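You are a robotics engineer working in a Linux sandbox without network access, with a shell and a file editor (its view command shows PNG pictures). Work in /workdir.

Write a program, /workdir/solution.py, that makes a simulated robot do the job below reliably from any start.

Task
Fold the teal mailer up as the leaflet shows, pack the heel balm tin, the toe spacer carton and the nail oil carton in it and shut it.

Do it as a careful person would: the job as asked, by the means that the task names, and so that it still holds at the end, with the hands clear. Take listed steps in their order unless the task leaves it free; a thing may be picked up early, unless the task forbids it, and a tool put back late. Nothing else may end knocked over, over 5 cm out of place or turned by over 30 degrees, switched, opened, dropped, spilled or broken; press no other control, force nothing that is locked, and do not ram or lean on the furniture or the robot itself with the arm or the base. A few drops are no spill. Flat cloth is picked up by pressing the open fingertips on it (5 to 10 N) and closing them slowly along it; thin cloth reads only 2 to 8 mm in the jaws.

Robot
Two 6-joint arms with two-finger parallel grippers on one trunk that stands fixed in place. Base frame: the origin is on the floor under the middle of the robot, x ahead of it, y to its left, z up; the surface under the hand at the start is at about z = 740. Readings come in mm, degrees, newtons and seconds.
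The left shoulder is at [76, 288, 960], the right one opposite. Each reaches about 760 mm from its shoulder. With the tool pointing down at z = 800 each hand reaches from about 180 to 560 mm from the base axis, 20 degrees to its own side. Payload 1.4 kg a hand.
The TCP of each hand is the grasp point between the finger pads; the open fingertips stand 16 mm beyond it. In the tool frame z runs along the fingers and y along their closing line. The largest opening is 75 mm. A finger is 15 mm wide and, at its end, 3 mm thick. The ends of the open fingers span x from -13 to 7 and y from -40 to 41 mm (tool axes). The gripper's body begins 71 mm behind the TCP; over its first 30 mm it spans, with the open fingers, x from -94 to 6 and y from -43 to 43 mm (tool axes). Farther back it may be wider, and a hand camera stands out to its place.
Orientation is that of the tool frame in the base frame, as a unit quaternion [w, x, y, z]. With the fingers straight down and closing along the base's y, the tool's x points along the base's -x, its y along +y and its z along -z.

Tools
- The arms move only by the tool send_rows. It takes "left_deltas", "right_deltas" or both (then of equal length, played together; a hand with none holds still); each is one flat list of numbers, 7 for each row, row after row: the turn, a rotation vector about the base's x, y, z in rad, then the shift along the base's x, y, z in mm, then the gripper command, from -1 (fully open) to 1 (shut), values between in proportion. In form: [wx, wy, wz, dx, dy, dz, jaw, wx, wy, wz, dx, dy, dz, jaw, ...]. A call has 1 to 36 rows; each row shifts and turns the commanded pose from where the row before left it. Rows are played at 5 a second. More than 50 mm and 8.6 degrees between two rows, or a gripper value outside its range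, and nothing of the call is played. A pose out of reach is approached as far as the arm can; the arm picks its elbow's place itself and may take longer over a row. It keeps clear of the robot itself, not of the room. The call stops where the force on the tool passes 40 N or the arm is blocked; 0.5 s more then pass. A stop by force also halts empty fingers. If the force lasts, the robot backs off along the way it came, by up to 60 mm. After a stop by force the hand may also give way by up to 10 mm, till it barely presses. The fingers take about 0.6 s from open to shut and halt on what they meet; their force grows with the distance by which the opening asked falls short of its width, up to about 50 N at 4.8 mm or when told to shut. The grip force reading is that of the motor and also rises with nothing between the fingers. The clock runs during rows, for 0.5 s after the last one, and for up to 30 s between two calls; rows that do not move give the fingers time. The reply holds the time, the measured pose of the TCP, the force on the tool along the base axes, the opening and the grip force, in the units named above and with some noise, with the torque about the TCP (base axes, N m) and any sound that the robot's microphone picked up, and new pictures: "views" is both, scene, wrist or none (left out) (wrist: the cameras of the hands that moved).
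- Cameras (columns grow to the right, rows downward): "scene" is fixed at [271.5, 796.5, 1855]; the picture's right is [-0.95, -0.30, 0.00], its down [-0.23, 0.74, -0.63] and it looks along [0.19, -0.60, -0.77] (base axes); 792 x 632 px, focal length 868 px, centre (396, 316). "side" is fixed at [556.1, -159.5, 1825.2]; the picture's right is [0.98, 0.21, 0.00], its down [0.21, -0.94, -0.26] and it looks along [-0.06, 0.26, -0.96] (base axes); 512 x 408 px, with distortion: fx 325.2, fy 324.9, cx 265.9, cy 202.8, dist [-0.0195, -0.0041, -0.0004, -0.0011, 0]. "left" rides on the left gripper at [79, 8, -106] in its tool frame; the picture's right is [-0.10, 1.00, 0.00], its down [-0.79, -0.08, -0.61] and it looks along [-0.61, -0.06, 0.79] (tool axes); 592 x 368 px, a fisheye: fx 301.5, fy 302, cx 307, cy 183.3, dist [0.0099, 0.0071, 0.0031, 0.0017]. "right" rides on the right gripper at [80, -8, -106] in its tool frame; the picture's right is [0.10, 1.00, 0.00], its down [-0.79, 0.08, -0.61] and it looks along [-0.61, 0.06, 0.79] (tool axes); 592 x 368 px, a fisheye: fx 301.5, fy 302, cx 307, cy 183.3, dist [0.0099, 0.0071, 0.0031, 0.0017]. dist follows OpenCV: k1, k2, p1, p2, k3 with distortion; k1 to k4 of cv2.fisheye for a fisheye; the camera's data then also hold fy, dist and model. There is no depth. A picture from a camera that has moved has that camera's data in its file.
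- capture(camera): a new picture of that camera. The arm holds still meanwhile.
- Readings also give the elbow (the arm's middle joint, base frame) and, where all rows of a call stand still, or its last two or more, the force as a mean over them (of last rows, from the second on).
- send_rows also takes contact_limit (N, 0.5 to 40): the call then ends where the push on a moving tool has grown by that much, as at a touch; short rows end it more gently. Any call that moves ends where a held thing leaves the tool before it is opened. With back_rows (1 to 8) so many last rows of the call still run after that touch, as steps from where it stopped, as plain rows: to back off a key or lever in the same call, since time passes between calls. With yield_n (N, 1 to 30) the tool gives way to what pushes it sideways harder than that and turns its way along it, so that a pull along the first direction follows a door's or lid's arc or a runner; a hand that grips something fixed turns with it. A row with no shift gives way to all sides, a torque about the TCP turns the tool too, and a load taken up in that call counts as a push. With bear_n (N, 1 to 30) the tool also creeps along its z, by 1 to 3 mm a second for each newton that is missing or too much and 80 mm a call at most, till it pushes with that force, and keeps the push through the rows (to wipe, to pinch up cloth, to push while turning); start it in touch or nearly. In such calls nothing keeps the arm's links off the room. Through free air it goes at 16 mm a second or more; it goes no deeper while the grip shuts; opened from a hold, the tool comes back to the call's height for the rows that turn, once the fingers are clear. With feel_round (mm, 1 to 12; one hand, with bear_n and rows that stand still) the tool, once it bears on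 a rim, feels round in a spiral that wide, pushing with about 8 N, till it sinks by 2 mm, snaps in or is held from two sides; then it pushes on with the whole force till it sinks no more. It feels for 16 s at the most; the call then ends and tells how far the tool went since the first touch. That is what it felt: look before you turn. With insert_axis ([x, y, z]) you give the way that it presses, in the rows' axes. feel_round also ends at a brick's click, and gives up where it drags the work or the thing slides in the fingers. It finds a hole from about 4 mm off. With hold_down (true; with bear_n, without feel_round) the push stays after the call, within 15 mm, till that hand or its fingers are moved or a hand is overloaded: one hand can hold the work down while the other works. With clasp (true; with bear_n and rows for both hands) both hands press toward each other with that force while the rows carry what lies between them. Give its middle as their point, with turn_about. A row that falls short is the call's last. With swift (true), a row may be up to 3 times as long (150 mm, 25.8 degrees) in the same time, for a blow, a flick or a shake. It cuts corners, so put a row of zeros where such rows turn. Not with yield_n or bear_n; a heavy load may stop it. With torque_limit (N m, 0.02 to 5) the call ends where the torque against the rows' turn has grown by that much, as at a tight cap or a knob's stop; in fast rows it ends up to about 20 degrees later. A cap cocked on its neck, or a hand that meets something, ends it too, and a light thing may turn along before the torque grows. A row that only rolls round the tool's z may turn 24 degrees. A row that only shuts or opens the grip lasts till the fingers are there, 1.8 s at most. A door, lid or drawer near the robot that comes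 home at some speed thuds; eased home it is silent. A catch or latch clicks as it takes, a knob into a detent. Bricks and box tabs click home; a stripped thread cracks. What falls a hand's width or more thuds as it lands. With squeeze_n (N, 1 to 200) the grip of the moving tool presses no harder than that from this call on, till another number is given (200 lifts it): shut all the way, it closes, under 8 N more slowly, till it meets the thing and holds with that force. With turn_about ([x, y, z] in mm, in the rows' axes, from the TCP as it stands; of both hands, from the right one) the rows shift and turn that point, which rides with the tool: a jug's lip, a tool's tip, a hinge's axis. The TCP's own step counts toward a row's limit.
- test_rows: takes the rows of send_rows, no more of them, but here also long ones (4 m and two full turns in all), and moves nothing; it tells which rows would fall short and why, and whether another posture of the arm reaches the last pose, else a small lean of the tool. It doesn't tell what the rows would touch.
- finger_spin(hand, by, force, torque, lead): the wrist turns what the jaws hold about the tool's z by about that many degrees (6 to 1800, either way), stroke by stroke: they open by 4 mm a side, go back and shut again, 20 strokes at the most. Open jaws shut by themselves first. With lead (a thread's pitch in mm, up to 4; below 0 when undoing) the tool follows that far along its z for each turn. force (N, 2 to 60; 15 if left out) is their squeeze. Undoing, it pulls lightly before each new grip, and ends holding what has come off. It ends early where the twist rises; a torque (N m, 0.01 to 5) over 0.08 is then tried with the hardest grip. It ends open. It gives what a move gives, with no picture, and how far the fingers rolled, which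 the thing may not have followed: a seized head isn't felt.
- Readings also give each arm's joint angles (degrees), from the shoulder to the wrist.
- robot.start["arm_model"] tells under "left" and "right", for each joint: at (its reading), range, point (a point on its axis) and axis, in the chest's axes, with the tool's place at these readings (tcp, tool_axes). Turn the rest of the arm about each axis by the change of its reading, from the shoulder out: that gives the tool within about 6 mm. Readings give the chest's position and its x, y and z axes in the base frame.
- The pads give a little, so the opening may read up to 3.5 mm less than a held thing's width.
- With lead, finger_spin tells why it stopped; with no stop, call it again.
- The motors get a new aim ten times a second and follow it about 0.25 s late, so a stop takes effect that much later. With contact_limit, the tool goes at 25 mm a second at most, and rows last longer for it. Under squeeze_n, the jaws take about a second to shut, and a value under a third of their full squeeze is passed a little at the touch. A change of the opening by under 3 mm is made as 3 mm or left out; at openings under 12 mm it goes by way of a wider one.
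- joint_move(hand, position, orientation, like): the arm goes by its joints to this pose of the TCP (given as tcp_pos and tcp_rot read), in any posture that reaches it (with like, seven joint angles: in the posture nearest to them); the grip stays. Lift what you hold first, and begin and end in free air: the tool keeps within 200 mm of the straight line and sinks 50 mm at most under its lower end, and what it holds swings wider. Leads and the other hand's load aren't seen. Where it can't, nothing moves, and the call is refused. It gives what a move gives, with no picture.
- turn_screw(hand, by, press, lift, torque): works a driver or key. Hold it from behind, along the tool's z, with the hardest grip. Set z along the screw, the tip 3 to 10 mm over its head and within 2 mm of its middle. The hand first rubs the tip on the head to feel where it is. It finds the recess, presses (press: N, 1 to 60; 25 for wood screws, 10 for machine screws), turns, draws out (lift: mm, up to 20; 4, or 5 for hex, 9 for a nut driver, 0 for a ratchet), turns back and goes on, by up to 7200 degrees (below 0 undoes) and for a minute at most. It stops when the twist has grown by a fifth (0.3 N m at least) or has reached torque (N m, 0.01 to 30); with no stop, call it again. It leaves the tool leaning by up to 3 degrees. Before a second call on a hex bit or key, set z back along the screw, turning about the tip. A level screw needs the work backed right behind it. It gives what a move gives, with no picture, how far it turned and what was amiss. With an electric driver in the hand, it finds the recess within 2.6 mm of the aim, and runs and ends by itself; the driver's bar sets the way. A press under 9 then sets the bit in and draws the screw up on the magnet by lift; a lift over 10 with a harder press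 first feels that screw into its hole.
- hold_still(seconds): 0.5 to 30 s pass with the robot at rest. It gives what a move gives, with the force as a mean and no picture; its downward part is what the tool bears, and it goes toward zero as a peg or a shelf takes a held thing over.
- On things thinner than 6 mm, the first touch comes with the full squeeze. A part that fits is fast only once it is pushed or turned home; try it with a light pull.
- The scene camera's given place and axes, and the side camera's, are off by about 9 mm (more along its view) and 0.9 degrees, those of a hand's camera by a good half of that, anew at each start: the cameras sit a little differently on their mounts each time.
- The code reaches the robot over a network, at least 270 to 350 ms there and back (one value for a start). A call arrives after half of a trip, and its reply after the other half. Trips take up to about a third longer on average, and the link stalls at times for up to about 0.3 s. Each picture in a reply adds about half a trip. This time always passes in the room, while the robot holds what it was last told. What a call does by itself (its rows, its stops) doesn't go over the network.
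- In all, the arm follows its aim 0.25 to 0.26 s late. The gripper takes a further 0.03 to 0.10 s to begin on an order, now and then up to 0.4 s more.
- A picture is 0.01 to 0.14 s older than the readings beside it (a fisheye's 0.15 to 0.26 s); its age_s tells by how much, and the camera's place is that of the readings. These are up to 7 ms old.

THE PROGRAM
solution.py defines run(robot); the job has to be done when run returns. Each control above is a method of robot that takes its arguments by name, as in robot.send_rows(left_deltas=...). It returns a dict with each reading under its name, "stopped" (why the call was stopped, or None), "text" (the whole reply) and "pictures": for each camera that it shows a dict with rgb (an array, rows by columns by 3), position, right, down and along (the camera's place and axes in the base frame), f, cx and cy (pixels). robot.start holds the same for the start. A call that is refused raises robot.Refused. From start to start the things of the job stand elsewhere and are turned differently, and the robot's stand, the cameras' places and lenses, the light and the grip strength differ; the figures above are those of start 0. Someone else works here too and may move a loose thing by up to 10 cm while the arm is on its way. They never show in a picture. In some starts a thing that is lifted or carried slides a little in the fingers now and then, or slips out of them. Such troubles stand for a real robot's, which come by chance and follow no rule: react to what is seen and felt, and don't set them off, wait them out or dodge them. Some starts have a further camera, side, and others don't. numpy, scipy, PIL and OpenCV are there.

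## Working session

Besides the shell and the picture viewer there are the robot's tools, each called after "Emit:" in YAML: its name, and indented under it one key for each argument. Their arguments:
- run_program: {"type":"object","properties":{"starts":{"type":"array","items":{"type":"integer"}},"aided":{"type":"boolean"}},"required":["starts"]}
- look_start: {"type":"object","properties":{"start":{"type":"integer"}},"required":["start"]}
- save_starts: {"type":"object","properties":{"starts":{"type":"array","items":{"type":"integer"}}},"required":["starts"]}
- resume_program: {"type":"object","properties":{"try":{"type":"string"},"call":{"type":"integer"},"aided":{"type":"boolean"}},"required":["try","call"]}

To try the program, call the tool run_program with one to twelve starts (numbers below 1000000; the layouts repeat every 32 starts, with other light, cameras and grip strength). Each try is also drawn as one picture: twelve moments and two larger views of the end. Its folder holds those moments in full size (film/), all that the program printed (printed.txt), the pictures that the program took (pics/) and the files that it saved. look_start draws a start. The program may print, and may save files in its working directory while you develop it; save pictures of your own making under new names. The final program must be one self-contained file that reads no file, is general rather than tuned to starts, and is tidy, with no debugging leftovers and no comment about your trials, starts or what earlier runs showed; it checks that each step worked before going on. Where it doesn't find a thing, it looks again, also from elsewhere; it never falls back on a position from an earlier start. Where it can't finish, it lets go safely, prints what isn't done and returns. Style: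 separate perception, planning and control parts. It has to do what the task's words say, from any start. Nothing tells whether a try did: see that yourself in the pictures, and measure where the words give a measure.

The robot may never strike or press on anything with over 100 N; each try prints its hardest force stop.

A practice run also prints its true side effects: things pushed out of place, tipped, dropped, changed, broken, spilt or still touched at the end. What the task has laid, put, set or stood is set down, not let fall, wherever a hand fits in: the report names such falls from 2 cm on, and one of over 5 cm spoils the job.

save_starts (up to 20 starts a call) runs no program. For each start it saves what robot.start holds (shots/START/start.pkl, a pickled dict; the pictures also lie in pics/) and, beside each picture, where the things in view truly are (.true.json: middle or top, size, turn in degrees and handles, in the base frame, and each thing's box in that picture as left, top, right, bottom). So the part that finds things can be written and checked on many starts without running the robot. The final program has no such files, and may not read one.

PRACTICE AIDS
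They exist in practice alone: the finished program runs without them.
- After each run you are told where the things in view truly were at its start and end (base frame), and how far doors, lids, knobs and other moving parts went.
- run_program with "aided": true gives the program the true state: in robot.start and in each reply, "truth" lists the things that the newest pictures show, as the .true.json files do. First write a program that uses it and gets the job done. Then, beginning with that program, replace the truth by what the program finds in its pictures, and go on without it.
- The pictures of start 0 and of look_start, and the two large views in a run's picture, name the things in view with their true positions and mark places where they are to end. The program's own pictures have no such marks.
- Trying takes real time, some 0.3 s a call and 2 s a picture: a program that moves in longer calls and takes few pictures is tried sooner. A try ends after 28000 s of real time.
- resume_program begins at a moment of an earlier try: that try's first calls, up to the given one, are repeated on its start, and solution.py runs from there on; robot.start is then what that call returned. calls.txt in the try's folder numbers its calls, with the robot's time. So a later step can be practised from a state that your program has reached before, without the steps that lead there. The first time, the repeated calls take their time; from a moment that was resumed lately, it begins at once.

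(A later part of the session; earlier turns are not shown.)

```bash
cd /workdir && wc -l src/*.py && ls runs | tail -20 && cat src/55_moves.py
```

```text
    98 src/10_geom.py
   116 src/20_arm.py
   144 src/30_mailer.py
   266 src/40_sight.py
   114 src/42_sight2.py
   111 src/44_things.py
   339 src/50_plan.py
    68 src/52_places.py
   445 src/55_moves.py
   162 src/56_moves2.py
   240 src/60_control.py
   270 src/70_job.py
     7 src/90_main.py
  2380 total
031_start0
032_start0
033_start0
034_start0
035_start0
036_start0
037_start0
038_start0
039_start0
040_start0
041_start1
041_start2
041_start3
041_start4
042_start0
042_start3
042_start4
042_start5
042_start7
042_start8
# ======================================================================
# Planning: the moves
# ======================================================================

NO_FORCE = np.zeros(3)


def rest_after(angle):
    """Where a crease comes to rest after it was folded this far."""
    return max(0.56 * (angle - 7.), 0.)


def posture(lean_u, lean_v, camera):
    """Tool axes: the hand leans over the mailer by these angles, its camera toward an azimuth."""
    return rotation(vec(-lean_v, lean_u, 0.)) @ rz(camera + 180.) @ DOWN


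def tip_corner(R, direction):
    """The point of the shut fingertips that leads in this direction."""
    d = direction @ R
    return vec(.5 + 6.5 * np.tanh(8. * d[0]), 3. * np.tanh(8. * d[1]), 16.)


class Fork:
    """The two fingers astride a panel's free edge, closing across its crease.

    The outer finger is the one beyond the edge.  `camera` (1 or -1) is the side
    of the hand's camera and `lean` the hand's lean along the crease, toward it.
    """

    def __init__(self, name, camera, lean, along):
        panel = PANELS[INDEX[name]]
        self.name, self.azimuth, self.camera, self.lean = name, panel.inward, camera, lean
        self.inward = heading(panel.inward)
        self.crease = panel.crease + along * panel.axis + CARD / 2 * Z
        self.length = ((panel.crease - panel.corners) @ self.inward).max()

    def axes(self, tilt):
        """The hand leans outward, over the free edge, by tilt."""
        return (rz(self.azimuth) @ ry(-tilt) @ rx(-self.camera * self.lean)
                @ rz(180. + 90. * self.camera) @ DOWN)

    def outer(self, opening):
        return vec(.5 + 6.5 * np.tanh(self.lean / 5.), -self.camera * opening / 2, 16.)

    def inner(self, opening):
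        return self.outer(-opening)

    def ray(self, angle):
        return sin(angle) * Z - cos(angle) * self.inward

    def on_panel(self, angle, radius):
        return self.crease + radius * self.ray(angle)


@tunable(u=(-30, 30, 150), v=(-60, 0, 60), lean=(-25, 0, 25), camera=(0, 180, 360))
def drag_blank(m, hand, u, v, lean, camera, route):
    """Slides the flat blank under the open fingertips."""
    spot, R = vec(u, v, CARD), rz(camera) @ ry(lean) @ rz(180.) @ DOWN
    m.reach(hand, Way(spot + 35 * Z, R, TIP, OPEN))
    m.look(hand)
    m.move(hand, Way(spot + 6 * Z, step=12.), Way(spot, step=3.), Way(force=-13 * Z))
    ways, last = [], m.box.place
    for place in route:
        forth = unit((place - last) * (X + Y)) @ rz(place[2])
        ways.append(Way(spot, R, force=4.5 * forth - 13 * Z, place=place, step=12.))
        last = place
    m.move(hand, *ways, still=2)
    m.move(hand, Way(force=NO_FORCE), Way(spot + 35 * Z))


@tunable(lean=(-35, 3, 35), along=(-75, -50, 75), tilt=(37, 48, 48))
def pry_up(m, hand, camera, lean, along, tilt, inset):
    """Lifts the flat front wall: one finger pins the crease, the other pinches the edge and rises."""
    name = 'front'
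    fork = Fork(name, camera, lean, along)
    foot = fork.on_panel(0., -inset) + CARD / 2 * Z
    m.reach(hand, Way(foot + 35 * Z, fork.axes(3.), fork.inner(OPEN), OPEN, touch={name: ANYHOW}))
    m.look(hand)
    m.move(hand, Way(foot + 6 * Z, step=10.), Way(foot, step=2.), Way(force=-16 * Z), still=1)
    m.move(hand, Way(force=2 * fork.inward - 16 * Z, shut=True), still=5, squeeze=10.)
    m.check_grip(hand, fork.length - 15., OPEN - 2.)
    m.move(hand, Way(R=fork.axes(-10.), turn=1.5, folds={name: 12.}),
           Way(R=fork.axes(-tilt), turn=3., folds={name: tilt}))
    rest = rest_after(tilt + 2.)
    m.move(hand, Way(R=fork.axes(-rest), turn=5., folds={name: rest}), Way(force=-5 * Z, shut=False, rows=2),
           Way(foot + 5 * Z, force=NO_FORCE), Way(foot + 35 * Z))


def take_hold(m, hand, fork, tilt, deepest):
    """Clamps a raised panel; gives the grip's distance from the crease and the angle that the panel had."""
    name = fork.name

    def layout():
        angle = m.box[name]
        slant = min(tilt, 90. - angle)
        return angle, slant, min(deepest, fork.length * sin(angle) / cos(slant))

    def outer_at(angle):
        return fork.on_panel(angle, fork.length) - depth * fork.ray(90. - slant) - CARD / 2 * fork.inward

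    def spanned(angle):
        return CARD + min(depth * np.tan(np.radians(90. - slant - angle)), fork.length * cos(angle))

    start, slant, depth = layout()
    wide = min(spanned(start) + 26., OPEN)
    m.reach(hand, Way(outer_at(start) - 12 * fork.inward + (depth + 15.) * fork.ray(90. - slant),
                      fork.axes(slant), fork.outer(wide), wide, touch=dict.fromkeys(m.box.in_line(name), ANYHOW)))
    m.look(hand)
    start, slant, depth = layout()
    wide = min(spanned(start) + 26., OPEN)
    beside = outer_at(start) - 12 * fork.inward
    narrow = spanned(start) + 3.
    m.move(hand, Way(beside + (depth + 10.) * fork.ray(90. - slant), fork.axes(slant), fork.outer(wide), wide),
           Way(beside, step=10.), Way(outer_at(start), step=6.),
           Way(point=fork.outer(narrow), opening=narrow, rows=3), Way(shut=True, force=-2 * Z),
           still=3, squeeze=HARDEST_GRIP)
    m.move(hand, *(Way(outer_at(a), point=fork.outer(spanned(a)), opening=spanned(a), folds={name: a},
                       force=-4 * Z, step=8.) for a in np.linspace(start, 90. - slant, 4)), still=1)
    m.check_grip(hand, 0.3, 9.)
    return fork.length - depth, start


def clamped(fork, radius, angle, **more):
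    """The waypoint at which the clamped panel stands at this angle."""
    return Way(fork.on_panel(angle, radius), fork.axes(90. - angle), fork.outer(0.),
               folds={fork.name: angle}, **more)


def swing_to(m, fork, radius, angle, **more):
    start = m.box[fork.name]
    count = int(abs(angle - start) / 15.) + 1
    return [clamped(fork, radius, a, **more) for a in np.linspace(start, angle, count + 1)[1:]]


def let_go(m, hand, fork, radius, tilt, rest):
    rest = m.box.locked.get(fork.name, rest)
    angle = max(rest, 90. - tilt)
    m.move(hand, *swing_to(m, fork, radius, angle, force=-2 * Z))
    wide = min(24. + fork.length * sin(angle - rest), OPEN)
    spot = fork.on_panel(angle, radius) + 10 * fork.ray(angle + 90.)
    m.move(hand, Way(spot + 8 * Z, point=fork.inner(wide), opening=wide, shut=False, force=NO_FORCE,
                     rows=4, folds={fork.name: rest}),
           Way(spot + (fork.length - radius + 20.) * fork.ray(angle), step=15.))


@tunable(lean=(-45, 10, 45), along=(-70, 0, 70), tilt=(5, 13, 35))
def hold(m, hand, camera, lean, along, tilt, route=()):
    """Takes the mailer by its front wall, slides it along a route of places and keeps hold of it."""
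    fork = Fork('front', camera, lean, along)
    radius, rest = take_hold(m, hand, fork, tilt, 46. if m.box['front'] < 60. else 36.)
    m.grips[hand] = let_go, fork, radius, tilt, max(rest, rest_after(86.))
    m.move(hand, *swing_to(m, fork, radius, max(86., rest), force=-4 * Z))
    slide(m, hand, route)


@tunable()
def slide(m, hand, route):
    _, fork, radius, *_ = m.grips[hand]
    m.move(hand, *(clamped(fork, radius, m.box['front'], force=-3 * Z, place=place, step=18., turn=5.)
                   for place in route), Way(force=-6 * Z))


def stand_front_wall(m, hand):
    _, fork, radius, *_ = m.grips[hand]
    m.move(hand, clamped(fork, radius, 92.))


def release(m, hand):
    """Ends whatever hold the hand has on the mailer."""
    if hand in m.grips:
        how, *arguments = m.grips.pop(hand)
        how(m, hand, *arguments)


@tunable(**hold.limits)
def carry(m, hand, **how):
    hold(m, hand, **how)
    release(m, hand)


@tunable(lean=(-30, 4, 30), along=(-50, 45, 50), tilt=(20, 20, 45))
def set_front_wall(m, hand, camera, lean, along, tilt, angle):
    """Folds the front wall so far over that it springs back to upright."""
    fork = Fork('front', camera, lean, along)
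    radius, _ = take_hold(m, hand, fork, tilt, 34.)
    m.move(hand, *swing_to(m, fork, radius, angle, force=-5 * Z), still=2)
    let_go(m, hand, fork, radius, tilt, rest_after(angle))


def press_down(m, hand, u, v, R, force, height=CARD):
    """Pins the mailer to the table with the shut fingertips."""
    spot = vec(u, v, height)
    m.reach(hand, Way(spot + 15 * Z - 25 * R[:, 2], R, tip_corner(R, -Z), 0.))
    m.look(hand)
    m.move(hand, Way(spot + 6 * Z, step=12.), Way(spot, step=3.), Way(force=-force * Z))


def lift_off(m, hand, distance=40.):
    at, R = m.here(hand)
    m.move(hand, Way(force=NO_FORCE), Way(at + 10 * Z, step=10.), Way(at + 10 * Z - distance * R[:, 2]))


def fingertip_on(m, name, u, v, folds, R, force, **more):
    """The waypoint at which the shut fingertips have pushed a panel to these angles."""
    spot, normal = m.box.folded(folds).on_panel(name, u, v)
    return Way(spot - CARD / 2 * normal, R, tip_corner(R, normal), force=force * normal, folds=folds, **more)


@tunable(u=(-15, -15, 30), v=(25, 35, 65), lean_u=(-45, -14, 0), lean_v=(-30, 12, 30), camera=(40, 94, 140))
def pin_for_lid(m, u, v, lean_u, lean_v, camera):
    """The right hand pins the base where the lid won't meet it."""
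    press_down(m, 'right', u, v, posture(lean_u, lean_v, camera), 22.)
    m.grips['right'] = lift_off, 90.
    m.imagine({'back': 103., 'lid': 3.})


@tunable(lean=(-25, 0, 45), azimuth=(180, 185, 200))
def lift_lid(m, lean, azimuth, push=8., angle=55.):
    """The outer finger's pad bears on the far edge of a wing and takes it up by friction."""
    fork = Fork('back', -1, lean, 0.)
    fork.azimuth = azimuth
    inward, edge, wide, tilt = heading(azimuth), vec(230., 110., 0.), 45., 8.
    m.reach('left', Way(edge - 14 * inward + 30 * Z, fork.axes(tilt), fork.outer(wide), wide, touch={'left wing': ANYHOW}))
    m.look('left')

    def lifted(wall, push, lift):
        folds = {'back': wall, 'lid': min(.7 * wall, 4. * lift)}
        spot, normal = m.box.folded(folds).on_panel('left wing', *edge[:2])
        toward = unit(vec(HALF_DEPTH, 65., 0.) - spot)
        return Way(spot, fork.axes(tilt - .5 * (wall + folds['lid'])), force=push * toward + lift * normal,
                   folds=folds, step=12.)

    m.move('left', Way(edge - 14 * inward + 8 * Z, step=10.), Way(edge - 14 * inward + Z, force=-4 * Z, step=2.),
           Way(edge + Z, force=4 * inward - 3 * Z, rows=4), Way(force=push * inward - 2 * Z, rows=2))
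    m.move('left', *(lifted(wall, push, 1.8) for wall in (3., 9., 18., 30., 42., angle)),
           lifted(.7 * angle, push, .8), lifted(rest_after(angle - 15.), 0., 0.))
    at, R = m.here('left')
    m.move('left', Way(at - 15 * inward - 40 * R[:, 2]))


def behind_lid(m, lean, along, wall, u, moment):
    """The waypoint at which the left fingertips, behind the lid at u, hold the back wall at this angle."""
    R = Fork('back', -1, lean, 0.).axes(np.clip(132. - wall, 10., 52.))
    folds = {'back': wall, 'lid': moment / 30. * (u - 124.7) / (u - HALF_DEPTH)}
    return fingertip_on(m, 'lid', u, along, folds, R, moment / (u - HALF_DEPTH), step=18.)


def get_behind_lid(m, lean, along, u):
    first = behind_lid(m, lean, along, m.box['back'], u, 0.)
    m.reach('left', Way(first.at + 55 * X - 18 * Z, first.R, first.point, 0., touch=dict.fromkeys(('tuck', 'lid', 'back'), ANYHOW)))
    m.look('left')
    m.move('left', Way(behind_lid(m, lean, along, m.box['back'], u, 0.).at - 22 * Z))


def leave_lid(m, lean, along, rest):
    last = behind_lid(m, lean, along, rest, 255. if rest < 65. else 170., 0.)
    m.move('left', last, Way(last.at + 45 * X - 5 * Z))


@tunable(lean=(-25, 16, 25), along=(10, 50, 60))
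def raise_back_wall(m, lean, along):
    """With the base pinned, sweeps the lid over as far as the pinning hand allows."""
    get_behind_lid(m, lean, along, 280.)
    path = [(m.box['back'] + 15., 278.), (56., 270.), (72., 240.), (85., 205.), (95., 180.), (104., 165.)]
    m.move('left', *(behind_lid(m, lean, along, wall, u, 330.) for wall, u in path))
    m.move('left', behind_lid(m, lean, along, 90., 190., 200.), behind_lid(m, lean, along, 70., 230., 100.))
    leave_lid(m, lean, along, rest_after(92.))


@tunable(lean=(-25, 10, 25), along=(15, 51, 65), stop_lean_u=(-60, -48, -35), stop_lean_v=(-25, 12, 25),
         stop_camera=(40, 76, 140))
def set_back_wall(m, lean, along, stop_lean_u, stop_lean_v, stop_camera, angle):
    """Folds the back wall so far over that it springs back to upright; the right hand stops the mailer."""
    R = posture(stop_lean_u, stop_lean_v, stop_camera)

    def stop():
        return m.box.on_panel('front', -HALF_DEPTH - 22., along)[0] - CARD / 2 * X

    m.reach('right', Way(stop() - 20 * X + 20 * Z, R, tip_corner(R, X), 0., touch={'front': ANYHOW}))
    m.look('right')
    m.move('right', Way(stop() - 10 * X), Way(stop(), step=5.), Way(force=X))
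    get_behind_lid(m, lean, along, 255.)
    path = [(m.box['back'] + 9., 245., 60.), (72., 185., 120.), (82., 152., 180.), (95., 140., 250.),
            (115., 136., 330.), (137., 130., 380.)]
    m.move('left', *(behind_lid(m, lean, along, *row) for row in path))
    m.move('right', Way(stop() - 60 * X + 15 * Z, force=NO_FORCE))
    m.park('right')
    m.move('left', behind_lid(m, lean, along, angle, 126., 500.))
    m.push_home('left', m.box.on_panel('back', 126., along)[1], 12.)
    m.move('left', *(behind_lid(m, lean, along, wall, 135., moment) for wall, moment in ((135., 250.), (105., 100.))))
    leave_lid(m, lean, along, rest_after(angle - 12.))


def sweep_limits(first, last):
    """Limits for the first and the last posture of a sweep (two leans and the camera's azimuth)."""
    ranges = {'u': (-55, 50), 'v': (-40, 65), 'camera': (60, 300)}
    return {f'{end}_{name}': (low, usual, high) for end, posture in (('first', first), ('last', last))
            for (name, (low, high)), usual in zip(ranges.items(), posture)}


def sweep(m, side, name, spots, moment, angle, postures, giving=0., brace=0.):
    """Folds a flap about an upright crease with the shut fingertips, from one posture to another."""
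    hand, start = FLANK[side], m.box[name]
    first, last = (vec(*(postures[f'{end}_{part}'] for part in ('u', 'v', 'camera'))) for end in ('first', 'last'))
    radius = abs(spots[0][1] - PANELS[INDEX[name]].crease[1])
    parent = PANELS[INDEX[name]].parent
    upright = m.box[parent]

    def pushing(a, share=1.):
        done = np.clip(a / angle, 0., 1.)
        u, v, camera = first + done * (last - first)
        spot = spots[0] + done * (spots[1] - spots[0])
        folds = {name: a, parent: min(upright + share * giving * (cos(a) + .6), 92.)}
        return fingertip_on(m, name, *spot, folds, posture(u, side * v, side * camera),
                            share * moment / radius, step=8.)

    clear = pushing(start - 22., 0.)
    m.reach(hand, Way(clear.at - 45 * clear.R[:, 2], clear.R, clear.point, 0., touch={name: FROM_OUTSIDE}))
    m.look(hand)
    start, upright = m.box[name], m.box[parent]
    m.move(hand, Way(pushing(start - 22., 0.).at, step=15.), pushing(start, 0.),
           *(pushing(a) for a in np.linspace(start, angle, 9)[1:]), still=1, brace=brace)
    rest = rest_after(angle)
    clear = pushing(rest - 20., 0.)
    m.move(hand, pushing(angle - 25., .6), pushing(angle - 50., .3), pushing(rest, 0.), Way(clear.at, clear.R, clear.point),
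           Way(clear.at - 45 * clear.R[:, 2]), brace=brace)


@tunable(**sweep_limits((-9, 50, 95), (-1, 44, 128)))
def fold_front_ear(m, side, angle, **postures):
    spot = vec(-98., side * 145.)
    sweep(m, side, FLANK[side] + ' front ear', (spot, spot), 90., angle, postures)


@tunable(**sweep_limits((7, 56, 181), (-25, 26, 266)))
def fold_back_ear(m, side, angle, **postures):
    spots = vec(86., side * 147.), vec(98., side * 145.)
    sweep(m, side, FLANK[side] + ' back ear', spots, 90., angle, postures, giving=7.)


def tip_up(m, hand, side, angle):
    """The holding hand rolls the mailer about the lower edge of its own side."""
    at, R = m.here(hand)
    pivot, turn = -side * HALF_WIDTH * Y, rx(side * angle)
    m.move(hand, Way(pivot + turn @ (at - pivot), turn @ R, force=-6 * Z * (angle < 0.), turn=3.))


def side_panels(side):
    return [f'{FLANK[side]} {part}' for part in ('outer', 'top', 'inner', 'front ear', 'back ear')]


def on_side_wall(m, side, lean, along, wall, roll, radius, tilt, opening, force):
    """The waypoint at which the inner finger holds a side wall at an angle, rolled over by another."""
    outer, top, inner, *_ = side_panels(side)
    fork, folds = Fork(outer, -side, lean, 0.), {outer: wall, top: roll / 2, inner: roll / 2}
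    spot, normal = m.box.folded(folds).on_panel(inner, along, side * (173.1 + radius))
    return Way(spot - CARD / 2 * normal, fork.axes(tilt), fork.inner(opening + 6. * (roll < 90.)), opening,
               force=force * normal, folds=folds, step=14.)


@tunable(lean=(-10, 29, 45), along=(-35, -8, 35))
def raise_side_wall(m, side, lean, along):
    """While the other hand tips the mailer, the fingers get under a side wall and swing it up."""
    def pushing(wall, roll, radius, tilt, force):
        return on_side_wall(m, side, lean, along, wall, roll, radius, tilt, 0., force)

    hand, under = FLANK[side], vec(along, side * 212., 12.)
    first = pushing(0., 0., 40., 52., 0.)
    m.reach(hand, Way(under + vec(0., side * 50., 35.), first.R, first.point, 0.,
                      touch=dict.fromkeys(side_panels(side), ANYHOW)))
    m.look(hand)
    tip_up(m, OTHER[hand], side, 11.)
    m.move(hand, Way(under + side * 35 * Y, folds={hand + ' outer': 20.}), Way(under))
    m.move(hand, pushing(28., 5., 42., 52., 1.5))
    tip_up(m, OTHER[hand], side, -11.)
    last = pushing(rest_after(90.), 0., 42., 52., 0.)
    m.move(hand, pushing(45., 8., 42., 52., 1.7), pushing(65., 8., 38., 48., 1.8), pushing(90., 10., 30., 42., 2.5),
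           pushing(65., 4., 38., 48., .8), last, Way(last.at + side * 45 * Y))


@tunable(lean=(48, 49, 51), along=(12, 20, 28), first_lean=(-10, 29, 50))
def roll_side_wall(m, side, lean, along, first_lean):
    """Rolls a raised side wall over the ears, pinches it lightly and presses its tabs home with the palm."""
    hand = FLANK[side]
    outer, top, inner, *_ = side_panels(side)
    fork, rolled = Fork(outer, -side, lean, 0.), m.box[top] + m.box[inner]

    def pushing(wall, roll, *more):
        share = np.clip((wall + roll - 50.) / 110., 0., 1.)
        return on_side_wall(m, side, first_lean + share * (lean - first_lean), along - 25. * (1. - share),
                            wall, max(roll, rolled), *more)

    def outside():
        return pushing(m.box[outer], 0., 42., 52., 0., 0.)

    first = outside()
    m.reach(hand, Way(first.at + vec(0., side * 40., rolled / 3), first.R, first.point, 0.,
                      touch=dict.fromkeys(side_panels(side), WITH_PALM)))
    m.look(hand)
    m.move(hand, outside(), pushing(max(65., m.box[outer]), 8., 38., 48., 0., 1.), pushing(88., 10., 42., 35., 0., 2.))
    m.move(hand, pushing(92., 45., 47., 25., 60., 4.), pushing(92., 70., 47., 18., 70., 4.),
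           pushing(91., 95., 47., 12., 64., 4.))

    def pinching(roll, tilt):
        way = pushing(90., roll, 47., tilt, 0., 0.)
        way.opening = (HALF_WIDTH + CARD / 2 - side * way.at[1]) / cos(tilt) + 2.
        way.point, way.force = fork.inner(way.opening), 4. * cos(roll - 90.) * -Z - Z
        return way

    m.move(hand, pinching(115., 10.), pinching(135., 6.), pinching(155., 3.))
    seat = vec(along - (TIP - PALM)[2] * sin(lean), side * 99.8, WALL + CARD)
    m.move(hand, Way(seat - side * 6 * Y, fork.axes(0.), PALM, 23., force=-2 * Z, step=4.), still=1)
    m.move(hand, Way(seat, opening=9., shut=True, folds={top: 90., inner: 90.}, rows=4), still=5, squeeze=7.5)
    for squeeze, push in m.until_clicks(2, ((7.5, 16.), (12., 24.), (12., 31.), (0., 20.), (0., 30.))):
        if not squeeze:
            m.move(hand, Way(force=-5 * Z), Way(opening=14., shut=False, rows=4))
        m.move(hand, Way(force=-push * Z), still=2, squeeze=squeeze)
    m.move(hand, Way(force=-6 * Z))
    m.move(hand, Way(opening=9., shut=True), still=2, squeeze=HARDEST_GRIP)
    m.box.lock({'front': 90., **dict(zip(side_panels(side), (90., 82., 98., 90., 90.)))})
    m.grips[hand] = open_and_leave,


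def open_and_leave(m, hand, opening=28., distance=75.):
    m.move(hand, Way(force=NO_FORCE), Way(opening=opening, shut=False, rows=3))
    at, R = m.here(hand)
    m.move(hand, Way(at - distance * R[:, 2]))


@tunable(lean_u=(0, 12, 45), lean_v=(10, 62, 65), camera=(60, 179, 300))
def stand_back_wall(m, side, lean_u, lean_v, camera, push):
    """Nudges the back wall on until its ears rest on the base."""
    hand, R = FLANK[side], posture(lean_u, side * lean_v, side * camera)

    def pushing(angle, force):
        return fingertip_on(m, 'back', 108., side * 88., {'back': angle}, R, force, step=8.)

    clear = pushing(m.box['back'], 0.)
    m.reach(hand, Way(clear.at + 18 * X - 40 * R[:, 2], R, clear.point, 0.,
                      touch=dict.fromkeys(('back', 'lid', hand + ' wing'), FROM_OUTSIDE)))
    m.look(hand)
    m.move(hand, Way(pushing(m.box['back'], 0.).at + 18 * X), pushing(m.box['back'], 0.), pushing(93., push), still=1)
    m.push_home(hand, -X, push + 2.)
    m.move(hand, Way(pushing(90., 0.).at + 18 * X, force=NO_FORCE), Way(clear.at + 18 * X - 40 * R[:, 2]))
```

```bash
cd /workdir && cat src/70_job.py src/60_control.py
```

```text
# ======================================================================
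# The job: which step is due, and whether it has worked
# ======================================================================

LOOKOUTS = [vec(swing, *arm, 90, 0) for arm in ((5, 90, 82), (25, 65, 70)) for swing in (10, 45, -20)]
UPRIGHT, SQUARE_WING, BENT_TUCK = 72., 79., 46.


def sweep_postures(*values):
    return dict(zip(fold_front_ear.limits, values))


class Job:
    def __init__(self, hands):
        self.m, self.box = hands, hands.box
        self.toe = Item('toe spacer carton', 'orange', (38, 21), 17., 8.)
        self.nail = Item('nail oil carton', 'purple', (42, 15), 18., 8.)
        self.tin = Item('heel balm tin', 'green', (25, 25), 17., 10.)
        self.items, self.board = (self.toe, self.nail, self.tin), Item('board', 'wood', (120, 65), 8.)
        self.floorplan, self.stowed, self.count = None, {}, collections.Counter()

    def steps(self):
        """The leaflet's steps: name, the test whether it is done, and what brings it nearer."""
        def folded(name, angle):
            return lambda: self.box[name] > angle

        yield 'find the things', lambda: self.floorplan is not None, self.survey
        yield 'fold up the front wall', folded('front', UPRIGHT), self.front_wall
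        yield 'fold up the back wall', folded('back', UPRIGHT), self.back_wall
        for side in (1, -1):
            yield f'fold in the {FLANK[side]} ears', partial(self.ears_in, side), partial(self.side_wall, side)
        for side in (-1, 1):
            yield f'lock the {FLANK[side]} side wall', partial(self.locked, side), partial(self.side_wall, side)
        for item in self.items:
            yield f'pack the {item.name}', partial(self.packed, item), partial(self.pack, item)
        for side in (1, -1):
            yield f'bend the {FLANK[side]} wing', folded(FLANK[side] + ' wing', SQUARE_WING), partial(self.wing, side)
        yield 'bend the tuck', folded('tuck', BENT_TUCK), self.tuck
        yield 'shut the lid', self.is_shut, self.lid

    def work(self):
        """Goes through the steps in their order; gives the names of those that are not done."""
        steps = list(self.steps())
        for number, (name, done, advance) in enumerate(steps):
            for _ in range(12):
                if done():
                    break
                try:
                    advance()
                    self.stand_back()
                except Trouble as trouble:
                    print(f'{name}: {trouble}')
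                    self.recover()
            if not done():
                self.recover()
                return [step[0] for step in steps[number:]]
        return []

    def stand_back(self):
        """Parks the free hands and looks at the mailer, if need be also from elsewhere."""
        free = [hand for hand in SIDE if hand not in self.m.grips]
        for q in [PARK] + LOOKOUTS[:1]:
            for hand in free:
                self.m.park(hand, q)
            if self.m.observe(*SIDE):
                for item, place in self.stowed.items():
                    item.place = self.box.place + rz(self.box.place[2]) @ place
                return
        raise Trouble('the mailer is not seen')

    def recover(self):
        """Takes both hands off the mailer."""
        for _ in range(3):
            try:
                self.m.relax()
                for hand in sorted(SIDE, key=lambda h: h in self.m.grips):
                    self.m.withdraw(hand)
                return self.stand_back()
            except Trouble as trouble:
                print(f'letting go: {trouble}')

    def attempt(self, move, options, least):
        """Makes a move in the best way near one of the options, if that leaves enough room."""
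        choice, room = tune(self.m, move, options)
        if room >= least:
            move(self.m, **choice)
        return room >= least

    def perform(self, move, *options, **fixed):
        if not self.attempt(move, [{**option, **fixed} for option in options or [{}]], -25.):
            raise Trouble('there is no room to ' + move.__name__.replace('_', ' '))

    def harder(self, name, first, step, last):
        """A value that grows each time the same fold has to be made again."""
        self.count[name] += 1
        return min(first + step * (self.count[name] - 1), last)

    # Finding things

    def survey(self):
        m = self.m
        self.stand_back()
        for item in self.items:
            if not self.locate(item):
                raise Trouble(f'the {item.name} is not seen')
        self.board.place, _ = find_thing(m.pictures, m.sight.mean, self.board, [item.place for item in self.items], 25.)
        m.blocks = [self.board, *self.items]
        near, _ = table_edge(m.pictures, m.sight.mean, self.box.place[0] - 50.)
        self.floorplan = Floorplan(near, max(np.vstack(self.box.outlines())[:, 0].max() + 25., 700.))

    def spot(self, item):
        """Searches the latest pictures for an item; tells whether they show it."""
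        pictures, state = self.m.pictures, self.m.sight.mean
        seeds = [(*spot, 0.) for spot in strongest_spots(pictures, state, item.colour, item.top, 32, 3)]
        place, agreement = find_thing(pictures, state, item, seeds, 12.)
        if agreement >= .2:
            self.note(item, place)
        return agreement >= .2

    def note(self, item, place):
        item.place = place
        self.stowed.pop(item, None)
        if self.box.locked and self.box.holds(item):
            item.top, self.stowed[item] = item.height + CARD, self.box.relative(place)
        else:
            on_board = self.floorplan is None or self.board.gap(frame_of(place)[1]) == 0.
            item.top = item.height + self.board.top * on_board

    def locate(self, item):
        """Looks for an item, if need be also from elsewhere; tells whether it is seen."""
        for q in LOOKOUTS:
            if self.spot(item):
                return True
            self.m.park('right', q)
            self.m.observe('right')
        return self.spot(item)

    # Moving and holding the mailer

    def bring(self, station, gain=1.2):
        """Slides the mailer toward the best place for a station; tells whether that was needed."""
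        goal = self.floorplan.better_place(self.m, station, gain + .3 * self.count[station])
        if goal is None:
            return False
        self.count[station] += 1
        route = self.floorplan.route(self.m, goal)
        for hand, (how, *_) in list(self.m.grips.items()):
            if how is let_go and self.attempt(slide, [dict(hand=hand, route=route)], 0.):
                return True
            self.free(hand)
        for count, least in ((8, 4.), (6, 4.), (4, 4.), (3, -10.)):
            options = [dict(hand=hand, camera=camera, along=along, route=route[:count])
                       for along in (0, -55, 55) for camera in (1, -1) for hand in SIDE]
            if self.attempt(carry, options, least):
                return True
        raise Trouble('no hand can slide the mailer')

    def free(self, *hands):
        for hand in hands:
            release(self.m, hand)
            self.m.park(hand)

    # The folds

    def front_wall(self):
        if self.box['front'] < 14.:
            inset = (2.5, 0., 5.)[self.count['pry'] % 3]
            options = [dict(hand=hand, camera=camera, along=along, inset=inset)
                       for hand in SIDE for camera in (1, -1) for along in (-50, 50)]
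            if self.attempt(pry_up, options, -3. * self.count['drag']):
                self.count['pry'] += 1
            else:
                self.drag()
        elif not self.bring(FOR_END_WALLS):
            self.perform(set_front_wall, hand='left', camera=1, angle=self.harder('front', 150., 5., 160.))

    def drag(self):
        _, y, yaw = self.box.place
        self.count['drag'] += 1
        goal = self.floorplan.better_place(self.m, Station((405, np.clip(y, 60, 260), yaw), (20, 80, .1)), -1.)
        self.perform(drag_blank, *(dict(hand=hand, camera=camera) for camera in (180, 90, 270) for hand in SIDE),
                     route=self.floorplan.route(self.m, goal))

    def back_wall(self):
        pinned, raised = 'right' in self.m.grips, self.box['back'] > 36.
        if not pinned and self.bring(FOR_END_WALLS, 2.):
            return
        if raised:
            self.free('right')
            return self.perform(set_back_wall, angle=self.harder('back', 160., 4., 168.))
        if not pinned:
            self.perform(pin_for_lid)
        if self.box['back'] + .6 * self.box['lid'] < 10.:
            self.perform(lift_lid, push=self.harder('lift', 8., 1., 11.))
        else:
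            self.perform(raise_back_wall)

    def open_ears(self, side):
        return [end for end in ('front', 'back') if self.box[f'{FLANK[side]} {end} ear'] < UPRIGHT]

    def ears_in(self, side):
        return not self.open_ears(side)

    def locked(self, side):
        return FLANK[side] + ' outer' in self.box.locked

    def side_wall(self, side):
        hand, holder = FLANK[side], FLANK[-side]
        self.free(hand)
        if (side < 0 or holder not in self.m.grips) and self.bring(FOR_SIDE_WALLS):
            return
        if holder not in self.m.grips:
            self.perform(hold, hand=holder, camera=-side, lean=30., along=-side * 63., tilt=11.)
        raised = self.box[hand + ' outer'] > 25.
        if not raised and self.open_ears(side):
            for end in self.open_ears(side):
                self.perform({'front': fold_front_ear, 'back': fold_back_ear}[end], side=side,
                             angle=self.harder((end, side), 159., 5., 169.))
        elif self.box['back'] < 87. - 2. * self.count['stand']:
            self.perform(stand_back_wall, side=side, push=self.harder('stand', 3.5, 1., 6.))
        else:
            if not self.box.locked:
                stand_front_wall(self.m, holder)
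            self.perform(roll_side_wall if raised else raise_side_wall, side=side)

    def packed(self, item):
        return item in self.stowed

    def slot(self, item):
        """Where along the mailer an item goes: the cartons to the sides, the tin between them."""
        if item is not self.tin:
            return -53. if item is self.toe else 53.
        return np.mean([place[1] - np.sign(place[1]) * other.half[1] for other, place in self.stowed.items()])

    def pack(self, item):
        m, v = self.m, self.slot(item)
        facings = (-90, -135, 180) if item.round else (180,)
        if m.load:
            self.perform(put_in, *(dict(facing=facing) for facing in facings), v=v)
        else:
            self.free(*SIDE)
            if self.bring(FOR_THE_LID):
                return
            if not self.locate(item):
                raise Trouble(f'the {item.name} is not seen')
            m.blocks = [self.board, *self.items]
            if self.packed(item):
                return
            self.perform(pack, *(dict(flip=flip, facing=facing, lean=lean) for facing in facings
                                 for lean in ((20, 38) if item.round else (38,))
                                 for flip in range(0, 360, 30 if item.round else 180)), item=item, v=v)
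        self.note(item, self.box.place + rz(self.box.place[2]) @ (v * Y))
        m.blocks = [self.board, *self.items]
        self.stand_back()
        self.locate(item)

    def wing(self, side):
        if not self.bring(FOR_THE_LID):
            postures = sweep_postures(*{1: (3, 33, 220, -53, -15, 249), -1: (-1, 46, 144, -53, 27, 257)}[side])
            self.perform(fold_wing, postures, side=side, camera=-side, angle=self.harder(('wing', side), 169., 3., 175.))

    def tuck(self):
        if not self.bring(FOR_THE_LID):
            self.perform(fold_tuck, side=-1, camera=-1, angle=self.harder('tuck', 115., 6., 127.))

    def lid(self):
        self.perform(shut_lid, side=-1, camera=-1)

    def is_shut(self):
        return self.box['lid'] > 84. and self.box['tuck'] > 80.
# ======================================================================
# Control: the real arms
# ======================================================================

JOINT_FRICTION = vec(.3, .65, .45, .3, .4, .4)           # degrees of lag
FLEX = 0.25                                              # mm per N that the readings don't show
HARDEST_GRIP = 200.


class Hands(Mover):
    """Moves the soft arms along waypoints, making up for friction, load and offsets."""

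    def __init__(self, robot, sight):
        super().__init__(Mailer(FOR_SIDE_WALLS.ideal), {}, [])
        self.robot, self.sight, self.reading = robot, sight, robot.start
        self.commanded, self.aim, self.lag, self.trim = {}, {}, {}, {}
        self.clicks, self.touched, self.pictures = 0, False, []
        for hand in SIDE:
            self.start_afresh(hand)

    def first_look(self):
        self.pictures = [Picture(camera, self.reading['pictures'][camera], self.reading) for camera in MOUNT]
        for picture in self.pictures[1:]:
            self.sight.calibrate_mount(picture)
        self.sight.update(self.pictures, self.box, True)
        self.restate()

    def read_pose(self, hand):
        return tool_pose(self.reading, hand)

    def read_joints(self, hand):
        return inverse(hand, *self.read_pose(hand))[0]

    def start_afresh(self, hand):
        """Takes the measured pose for the commanded one."""
        self.commanded[hand] = self.read_pose(hand)
        self.aim[hand] = self.read_joints(hand)
        self.lag[hand], self.trim[hand] = np.zeros(6), np.zeros(6)
        self.stance[hand] = free_way(hand, self.aim[hand] + self.sight.offsets[hand],
                                     self.reading[hand + '_width'])

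    def restate(self):
        """Brings the stances in line with what is now known of the joints' offsets."""
        for hand, way in self.stance.items():
            *_, p, way.R = forward(hand, self.aim[hand] + self.sight.offsets[hand])
            way.at = p + way.R @ way.point

    def command_for(self, hand, q, jaw, push=0.):
        """The pose and grip to command for the arm to get to the true joint angles q."""
        aim = q - self.sight.offsets[hand]
        self.lag[hand] = np.clip(self.lag[hand] + 3. * (aim - self.aim[hand]),
                                 -JOINT_FRICTION, JOINT_FRICTION)
        self.aim[hand] = aim
        asked = np.clip(aim + self.lag[hand] + self.trim[hand] + push, JOINT_LOW + .3, JOINT_HIGH - .3)
        return *forward(hand, asked)[4:], jaw

    def rows_through(self, commands):
        """Rows for each hand's list of commands, and the number of the command that each row serves."""
        rows, numbers, last = {hand: [] for hand in commands}, [], dict(self.commanded)
        for number, poses in enumerate(zip(*commands.values())):
            steps = {}
            for hand, (p, R, jaw) in zip(commands, poses):
                steps[hand] = turn_of(R @ last[hand][1].T), p - last[hand][0], jaw
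                last[hand] = p, R
            count = 1 + int(max(max(np.linalg.norm(swing) / 8.4, np.linalg.norm(shift) / 48.)
                                for swing, shift, _ in steps.values()))
            numbers += [number] * count
            for hand, (swing, shift, jaw) in steps.items():
                rows[hand] += [[*np.radians(swing / count), *(shift / count), jaw]] * count
        return rows, numbers

    def send(self, commands, **options):
        """Plays commands.  Card that slides out of the fingers is no reason to break off."""
        (rows, numbers), first, slips = self.rows_through(commands), 0, 0
        while first < len(numbers):
            deltas = {hand + '_deltas': np.ravel(rows[hand][first:first + 36]).tolist() for hand in rows}
            self.reading = self.robot.send_rows(**deltas, views='none', **options)
            text, stopped = self.reading['text'], self.reading['stopped']
            self.clicks += text.count('click')
            if stopped and 'left the tool' in text and not self.load and slips < 4:
                row = min(first + int(re.search(r'row (\d+)', text).group(1)), len(numbers))
                commands = {hand: rest[numbers[row - 1]:] for hand, rest in commands.items()}
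                count = numbers[-1] + 1 - numbers[row - 1]
                for hand in SIDE:
                    commands.setdefault(hand, [(*self.commanded[hand], self.jaw(hand))] * count)
                    self.commanded[hand] = self.read_pose(hand)
                (rows, numbers), first, slips = self.rows_through(commands), 0, slips + 1
            elif stopped or any(float(mm) > 12. for mm in re.findall(r'short by ([\d.]+) mm', text)):
                for hand in SIDE if stopped else commands:
                    self.start_afresh(hand)
                raise Trouble(f"the {' and '.join(commands)} arm was stopped: {stopped or 'out of reach'}")
            else:
                first += 36
        self.commanded.update({hand: done[-1][:2] for hand, done in commands.items()})

    def move(self, hand, *ways, still=0, squeeze=None, brace=0.):
        """With brace, the other hand meets that share of the level push as it comes."""
        commands, forces, self.touched = {hand: []}, [], True
        for way in ways:
            track, _ = self.advance(hand, way)
            postures, _ = inverse(hand, track.p, track.R)
            pushes = wind_up(hand, postures, track.point, track.force)
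            commands[hand] += [self.command_for(hand, q, self.jaw(hand, opening), push)
                               for q, push, opening in zip(postures, pushes, track.opening)]
            forces += list(track.force)
        if brace:
            other = OTHER[hand]
            way, q = self.stance[other], self.aim[other] + self.sight.offsets[other]
            pushes = wind_up(other, q[None], way.point[None], way.force - brace * np.array(forces) * (X + Y))
            commands[other] = [self.command_for(other, q, self.jaw(other), push) for push in pushes]
        self.send({h: c + c[-1:] * still for h, c in commands.items()},
                  **({'squeeze_n': squeeze} if squeeze else {}))

    def jaw(self, hand, opening=None):
        way = self.stance[hand]
        opening = way.opening if opening is None else opening
        return 1. if way.shut else float(np.clip(1. - 2. * opening / OPEN, -1., 1.))

    def travel(self, hand, goal):
        """Goes through free air to a full waypoint."""
        q_to, _ = inverse(hand, goal.tcp(), goal.R)
        route = free_route(self, hand, self.aim[hand] + self.sight.offsets[hand], q_to,
                           max(goal.opening, self.stance[hand].opening), 45. * bool(self.load))
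        self.stance[hand] = goal
        commands = []
        for a, b in zip(route, route[1:]):
            fine = a + np.linspace(0., 1., 9)[:, None] * (b - a)
            *_, p, R = forward(hand, fine)
            count = max(8. * np.linalg.norm(np.diff(p, axis=0), axis=1).max() / 42.,
                        8. * max(np.linalg.norm(turn_of(m)) for m in R[1:] @ transposed(R[:-1])) / 7.6)
            for share in np.arange(1., int(count) + 2.) / (int(count) + 1.):
                commands.append(self.command_for(hand, a + share * (b - a), self.jaw(hand)))
        self.send({hand: commands + commands[-1:] * 2})
        if np.abs(self.aim[hand] - self.read_joints(hand)).max() > 1.5:
            self.send({hand: commands[-1:] * 3})
        error = np.clip(self.aim[hand] - self.read_joints(hand), -1.5, 1.5)
        self.trim[hand] += error - np.clip(error, -.3, .3)

    def reach(self, hand, way):
        self.travel(hand, way.following(free_way(hand, PARK, self.stance[hand].opening), self.box.place))

    def is_at(self, hand, q):
        return np.abs(self.aim[hand] + self.sight.offsets[hand] - q).max() < 6.

    def park(self, hand, q=PARK):
        goal = free_way(hand, q, self.stance[hand].opening)
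        goal.shut = self.stance[hand].shut
        if not self.is_at(hand, q):
            self.travel(hand, goal)

    def relax(self):
        for hand in sorted(SIDE, key=lambda h: h in self.grips):
            if self.stance[hand].force.any():
                self.move(hand, Way(force=NO_FORCE), still=1)

    def withdraw(self, hand):
        """Lets go of the mailer and backs away; an item stays in the fingers."""
        if self.is_at(hand, PARK):
            return
        width = self.reading[hand + '_width']
        self.grips.pop(hand, None)
        if hand == 'right' and self.load and abs(width - self.load.width) > 7.:
            self.load = None
        if hand == 'right' and self.load:
            self.stance[hand].shut = True
        elif .3 < width < 24. or self.stance[hand].shut:
            self.move(hand, Way(opening=min(width + 24., OPEN), shut=False, rows=4))
        at, R = self.here(hand)
        self.move(hand, Way(at + 20 * Z - 50 * R[:, 2], step=15.))

    def shortfall(self, hand):
        """From where the hand's tool point truly is to where it is to be."""
        way = self.stance[hand]
        *_, p, R = forward(hand, self.read_joints(hand) + self.sight.offsets[hand])
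        return way.at - (p + R @ way.point - FLEX * way.force)

    def push_home(self, hand, direction, most=14.):
        """Pushes harder until the tool point has got as far as it is to go in this direction."""
        turn, _ = frame_of(self.box.place)
        for _ in range(4):
            missing = self.shortfall(hand) @ turn @ direction
            force = self.stance[hand].force @ turn
            if missing < 1. or force @ direction >= most:
                break
            self.move(hand, Way(force=force + direction * min(0.25 * missing, 3.)), still=1)

    def until_clicks(self, count, attempts):
        """Hands out the attempts until so many clicks have been heard since the last time."""
        for attempt in attempts:
            if self.clicks >= count:
                break
            yield attempt
        heard, self.clicks = self.clicks, 0
        if heard < count:
            raise Trouble('the tabs do not click home')

    def check_grip(self, hand, low, high):
        width = self.reading[hand + '_width']
        if not low <= width <= high:
            raise Trouble(f'the {hand} fingers stand {width:.0f} mm apart, not {low:.0f} to {high:.0f}')

    def imagine(self, folds):
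        pass

    def photograph(self, *cameras):
        return [Picture(camera, self.robot.capture(camera=camera)['pictures'][camera], self.reading)
                for camera in cameras]

    def observe(self, *hands):
        """Takes new pictures and finds the mailer in them; tells whether they show it."""
        self.pictures = self.photograph('scene', *hands)
        seen = self.sight.update(self.pictures, self.box, self.touched)
        self.touched = not seen
        self.restate()
        return seen

    def look(self, hand):
        """The last look before a hand touches the mailer."""
        expected = self.box.place
        if not self.observe(hand):
            raise Trouble('the mailer is not seen')
        check_unmoved('mailer', expected, self.box.place)

    def look_at(self, item):
        """The last look before the right hand takes an item."""
        pictures, expected = self.photograph('right'), item.place
        self.sight.prepare(pictures)
        self.restate()
        place, agreement = find_thing(pictures, self.sight.mean, item, [expected], 10., 6. * (not item.round))
        if agreement < .2:
            raise Trouble(f'the {item.name} is not where it was')
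        item.place = place
        check_unmoved(item.name, expected, place)


def check_unmoved(name, expected, found):
    if np.linalg.norm((found - expected)[:2]) > 25. or abs(wrap(found[2] - expected[2])) > 10.:
        raise Trouble(f'the {name} has moved')
```

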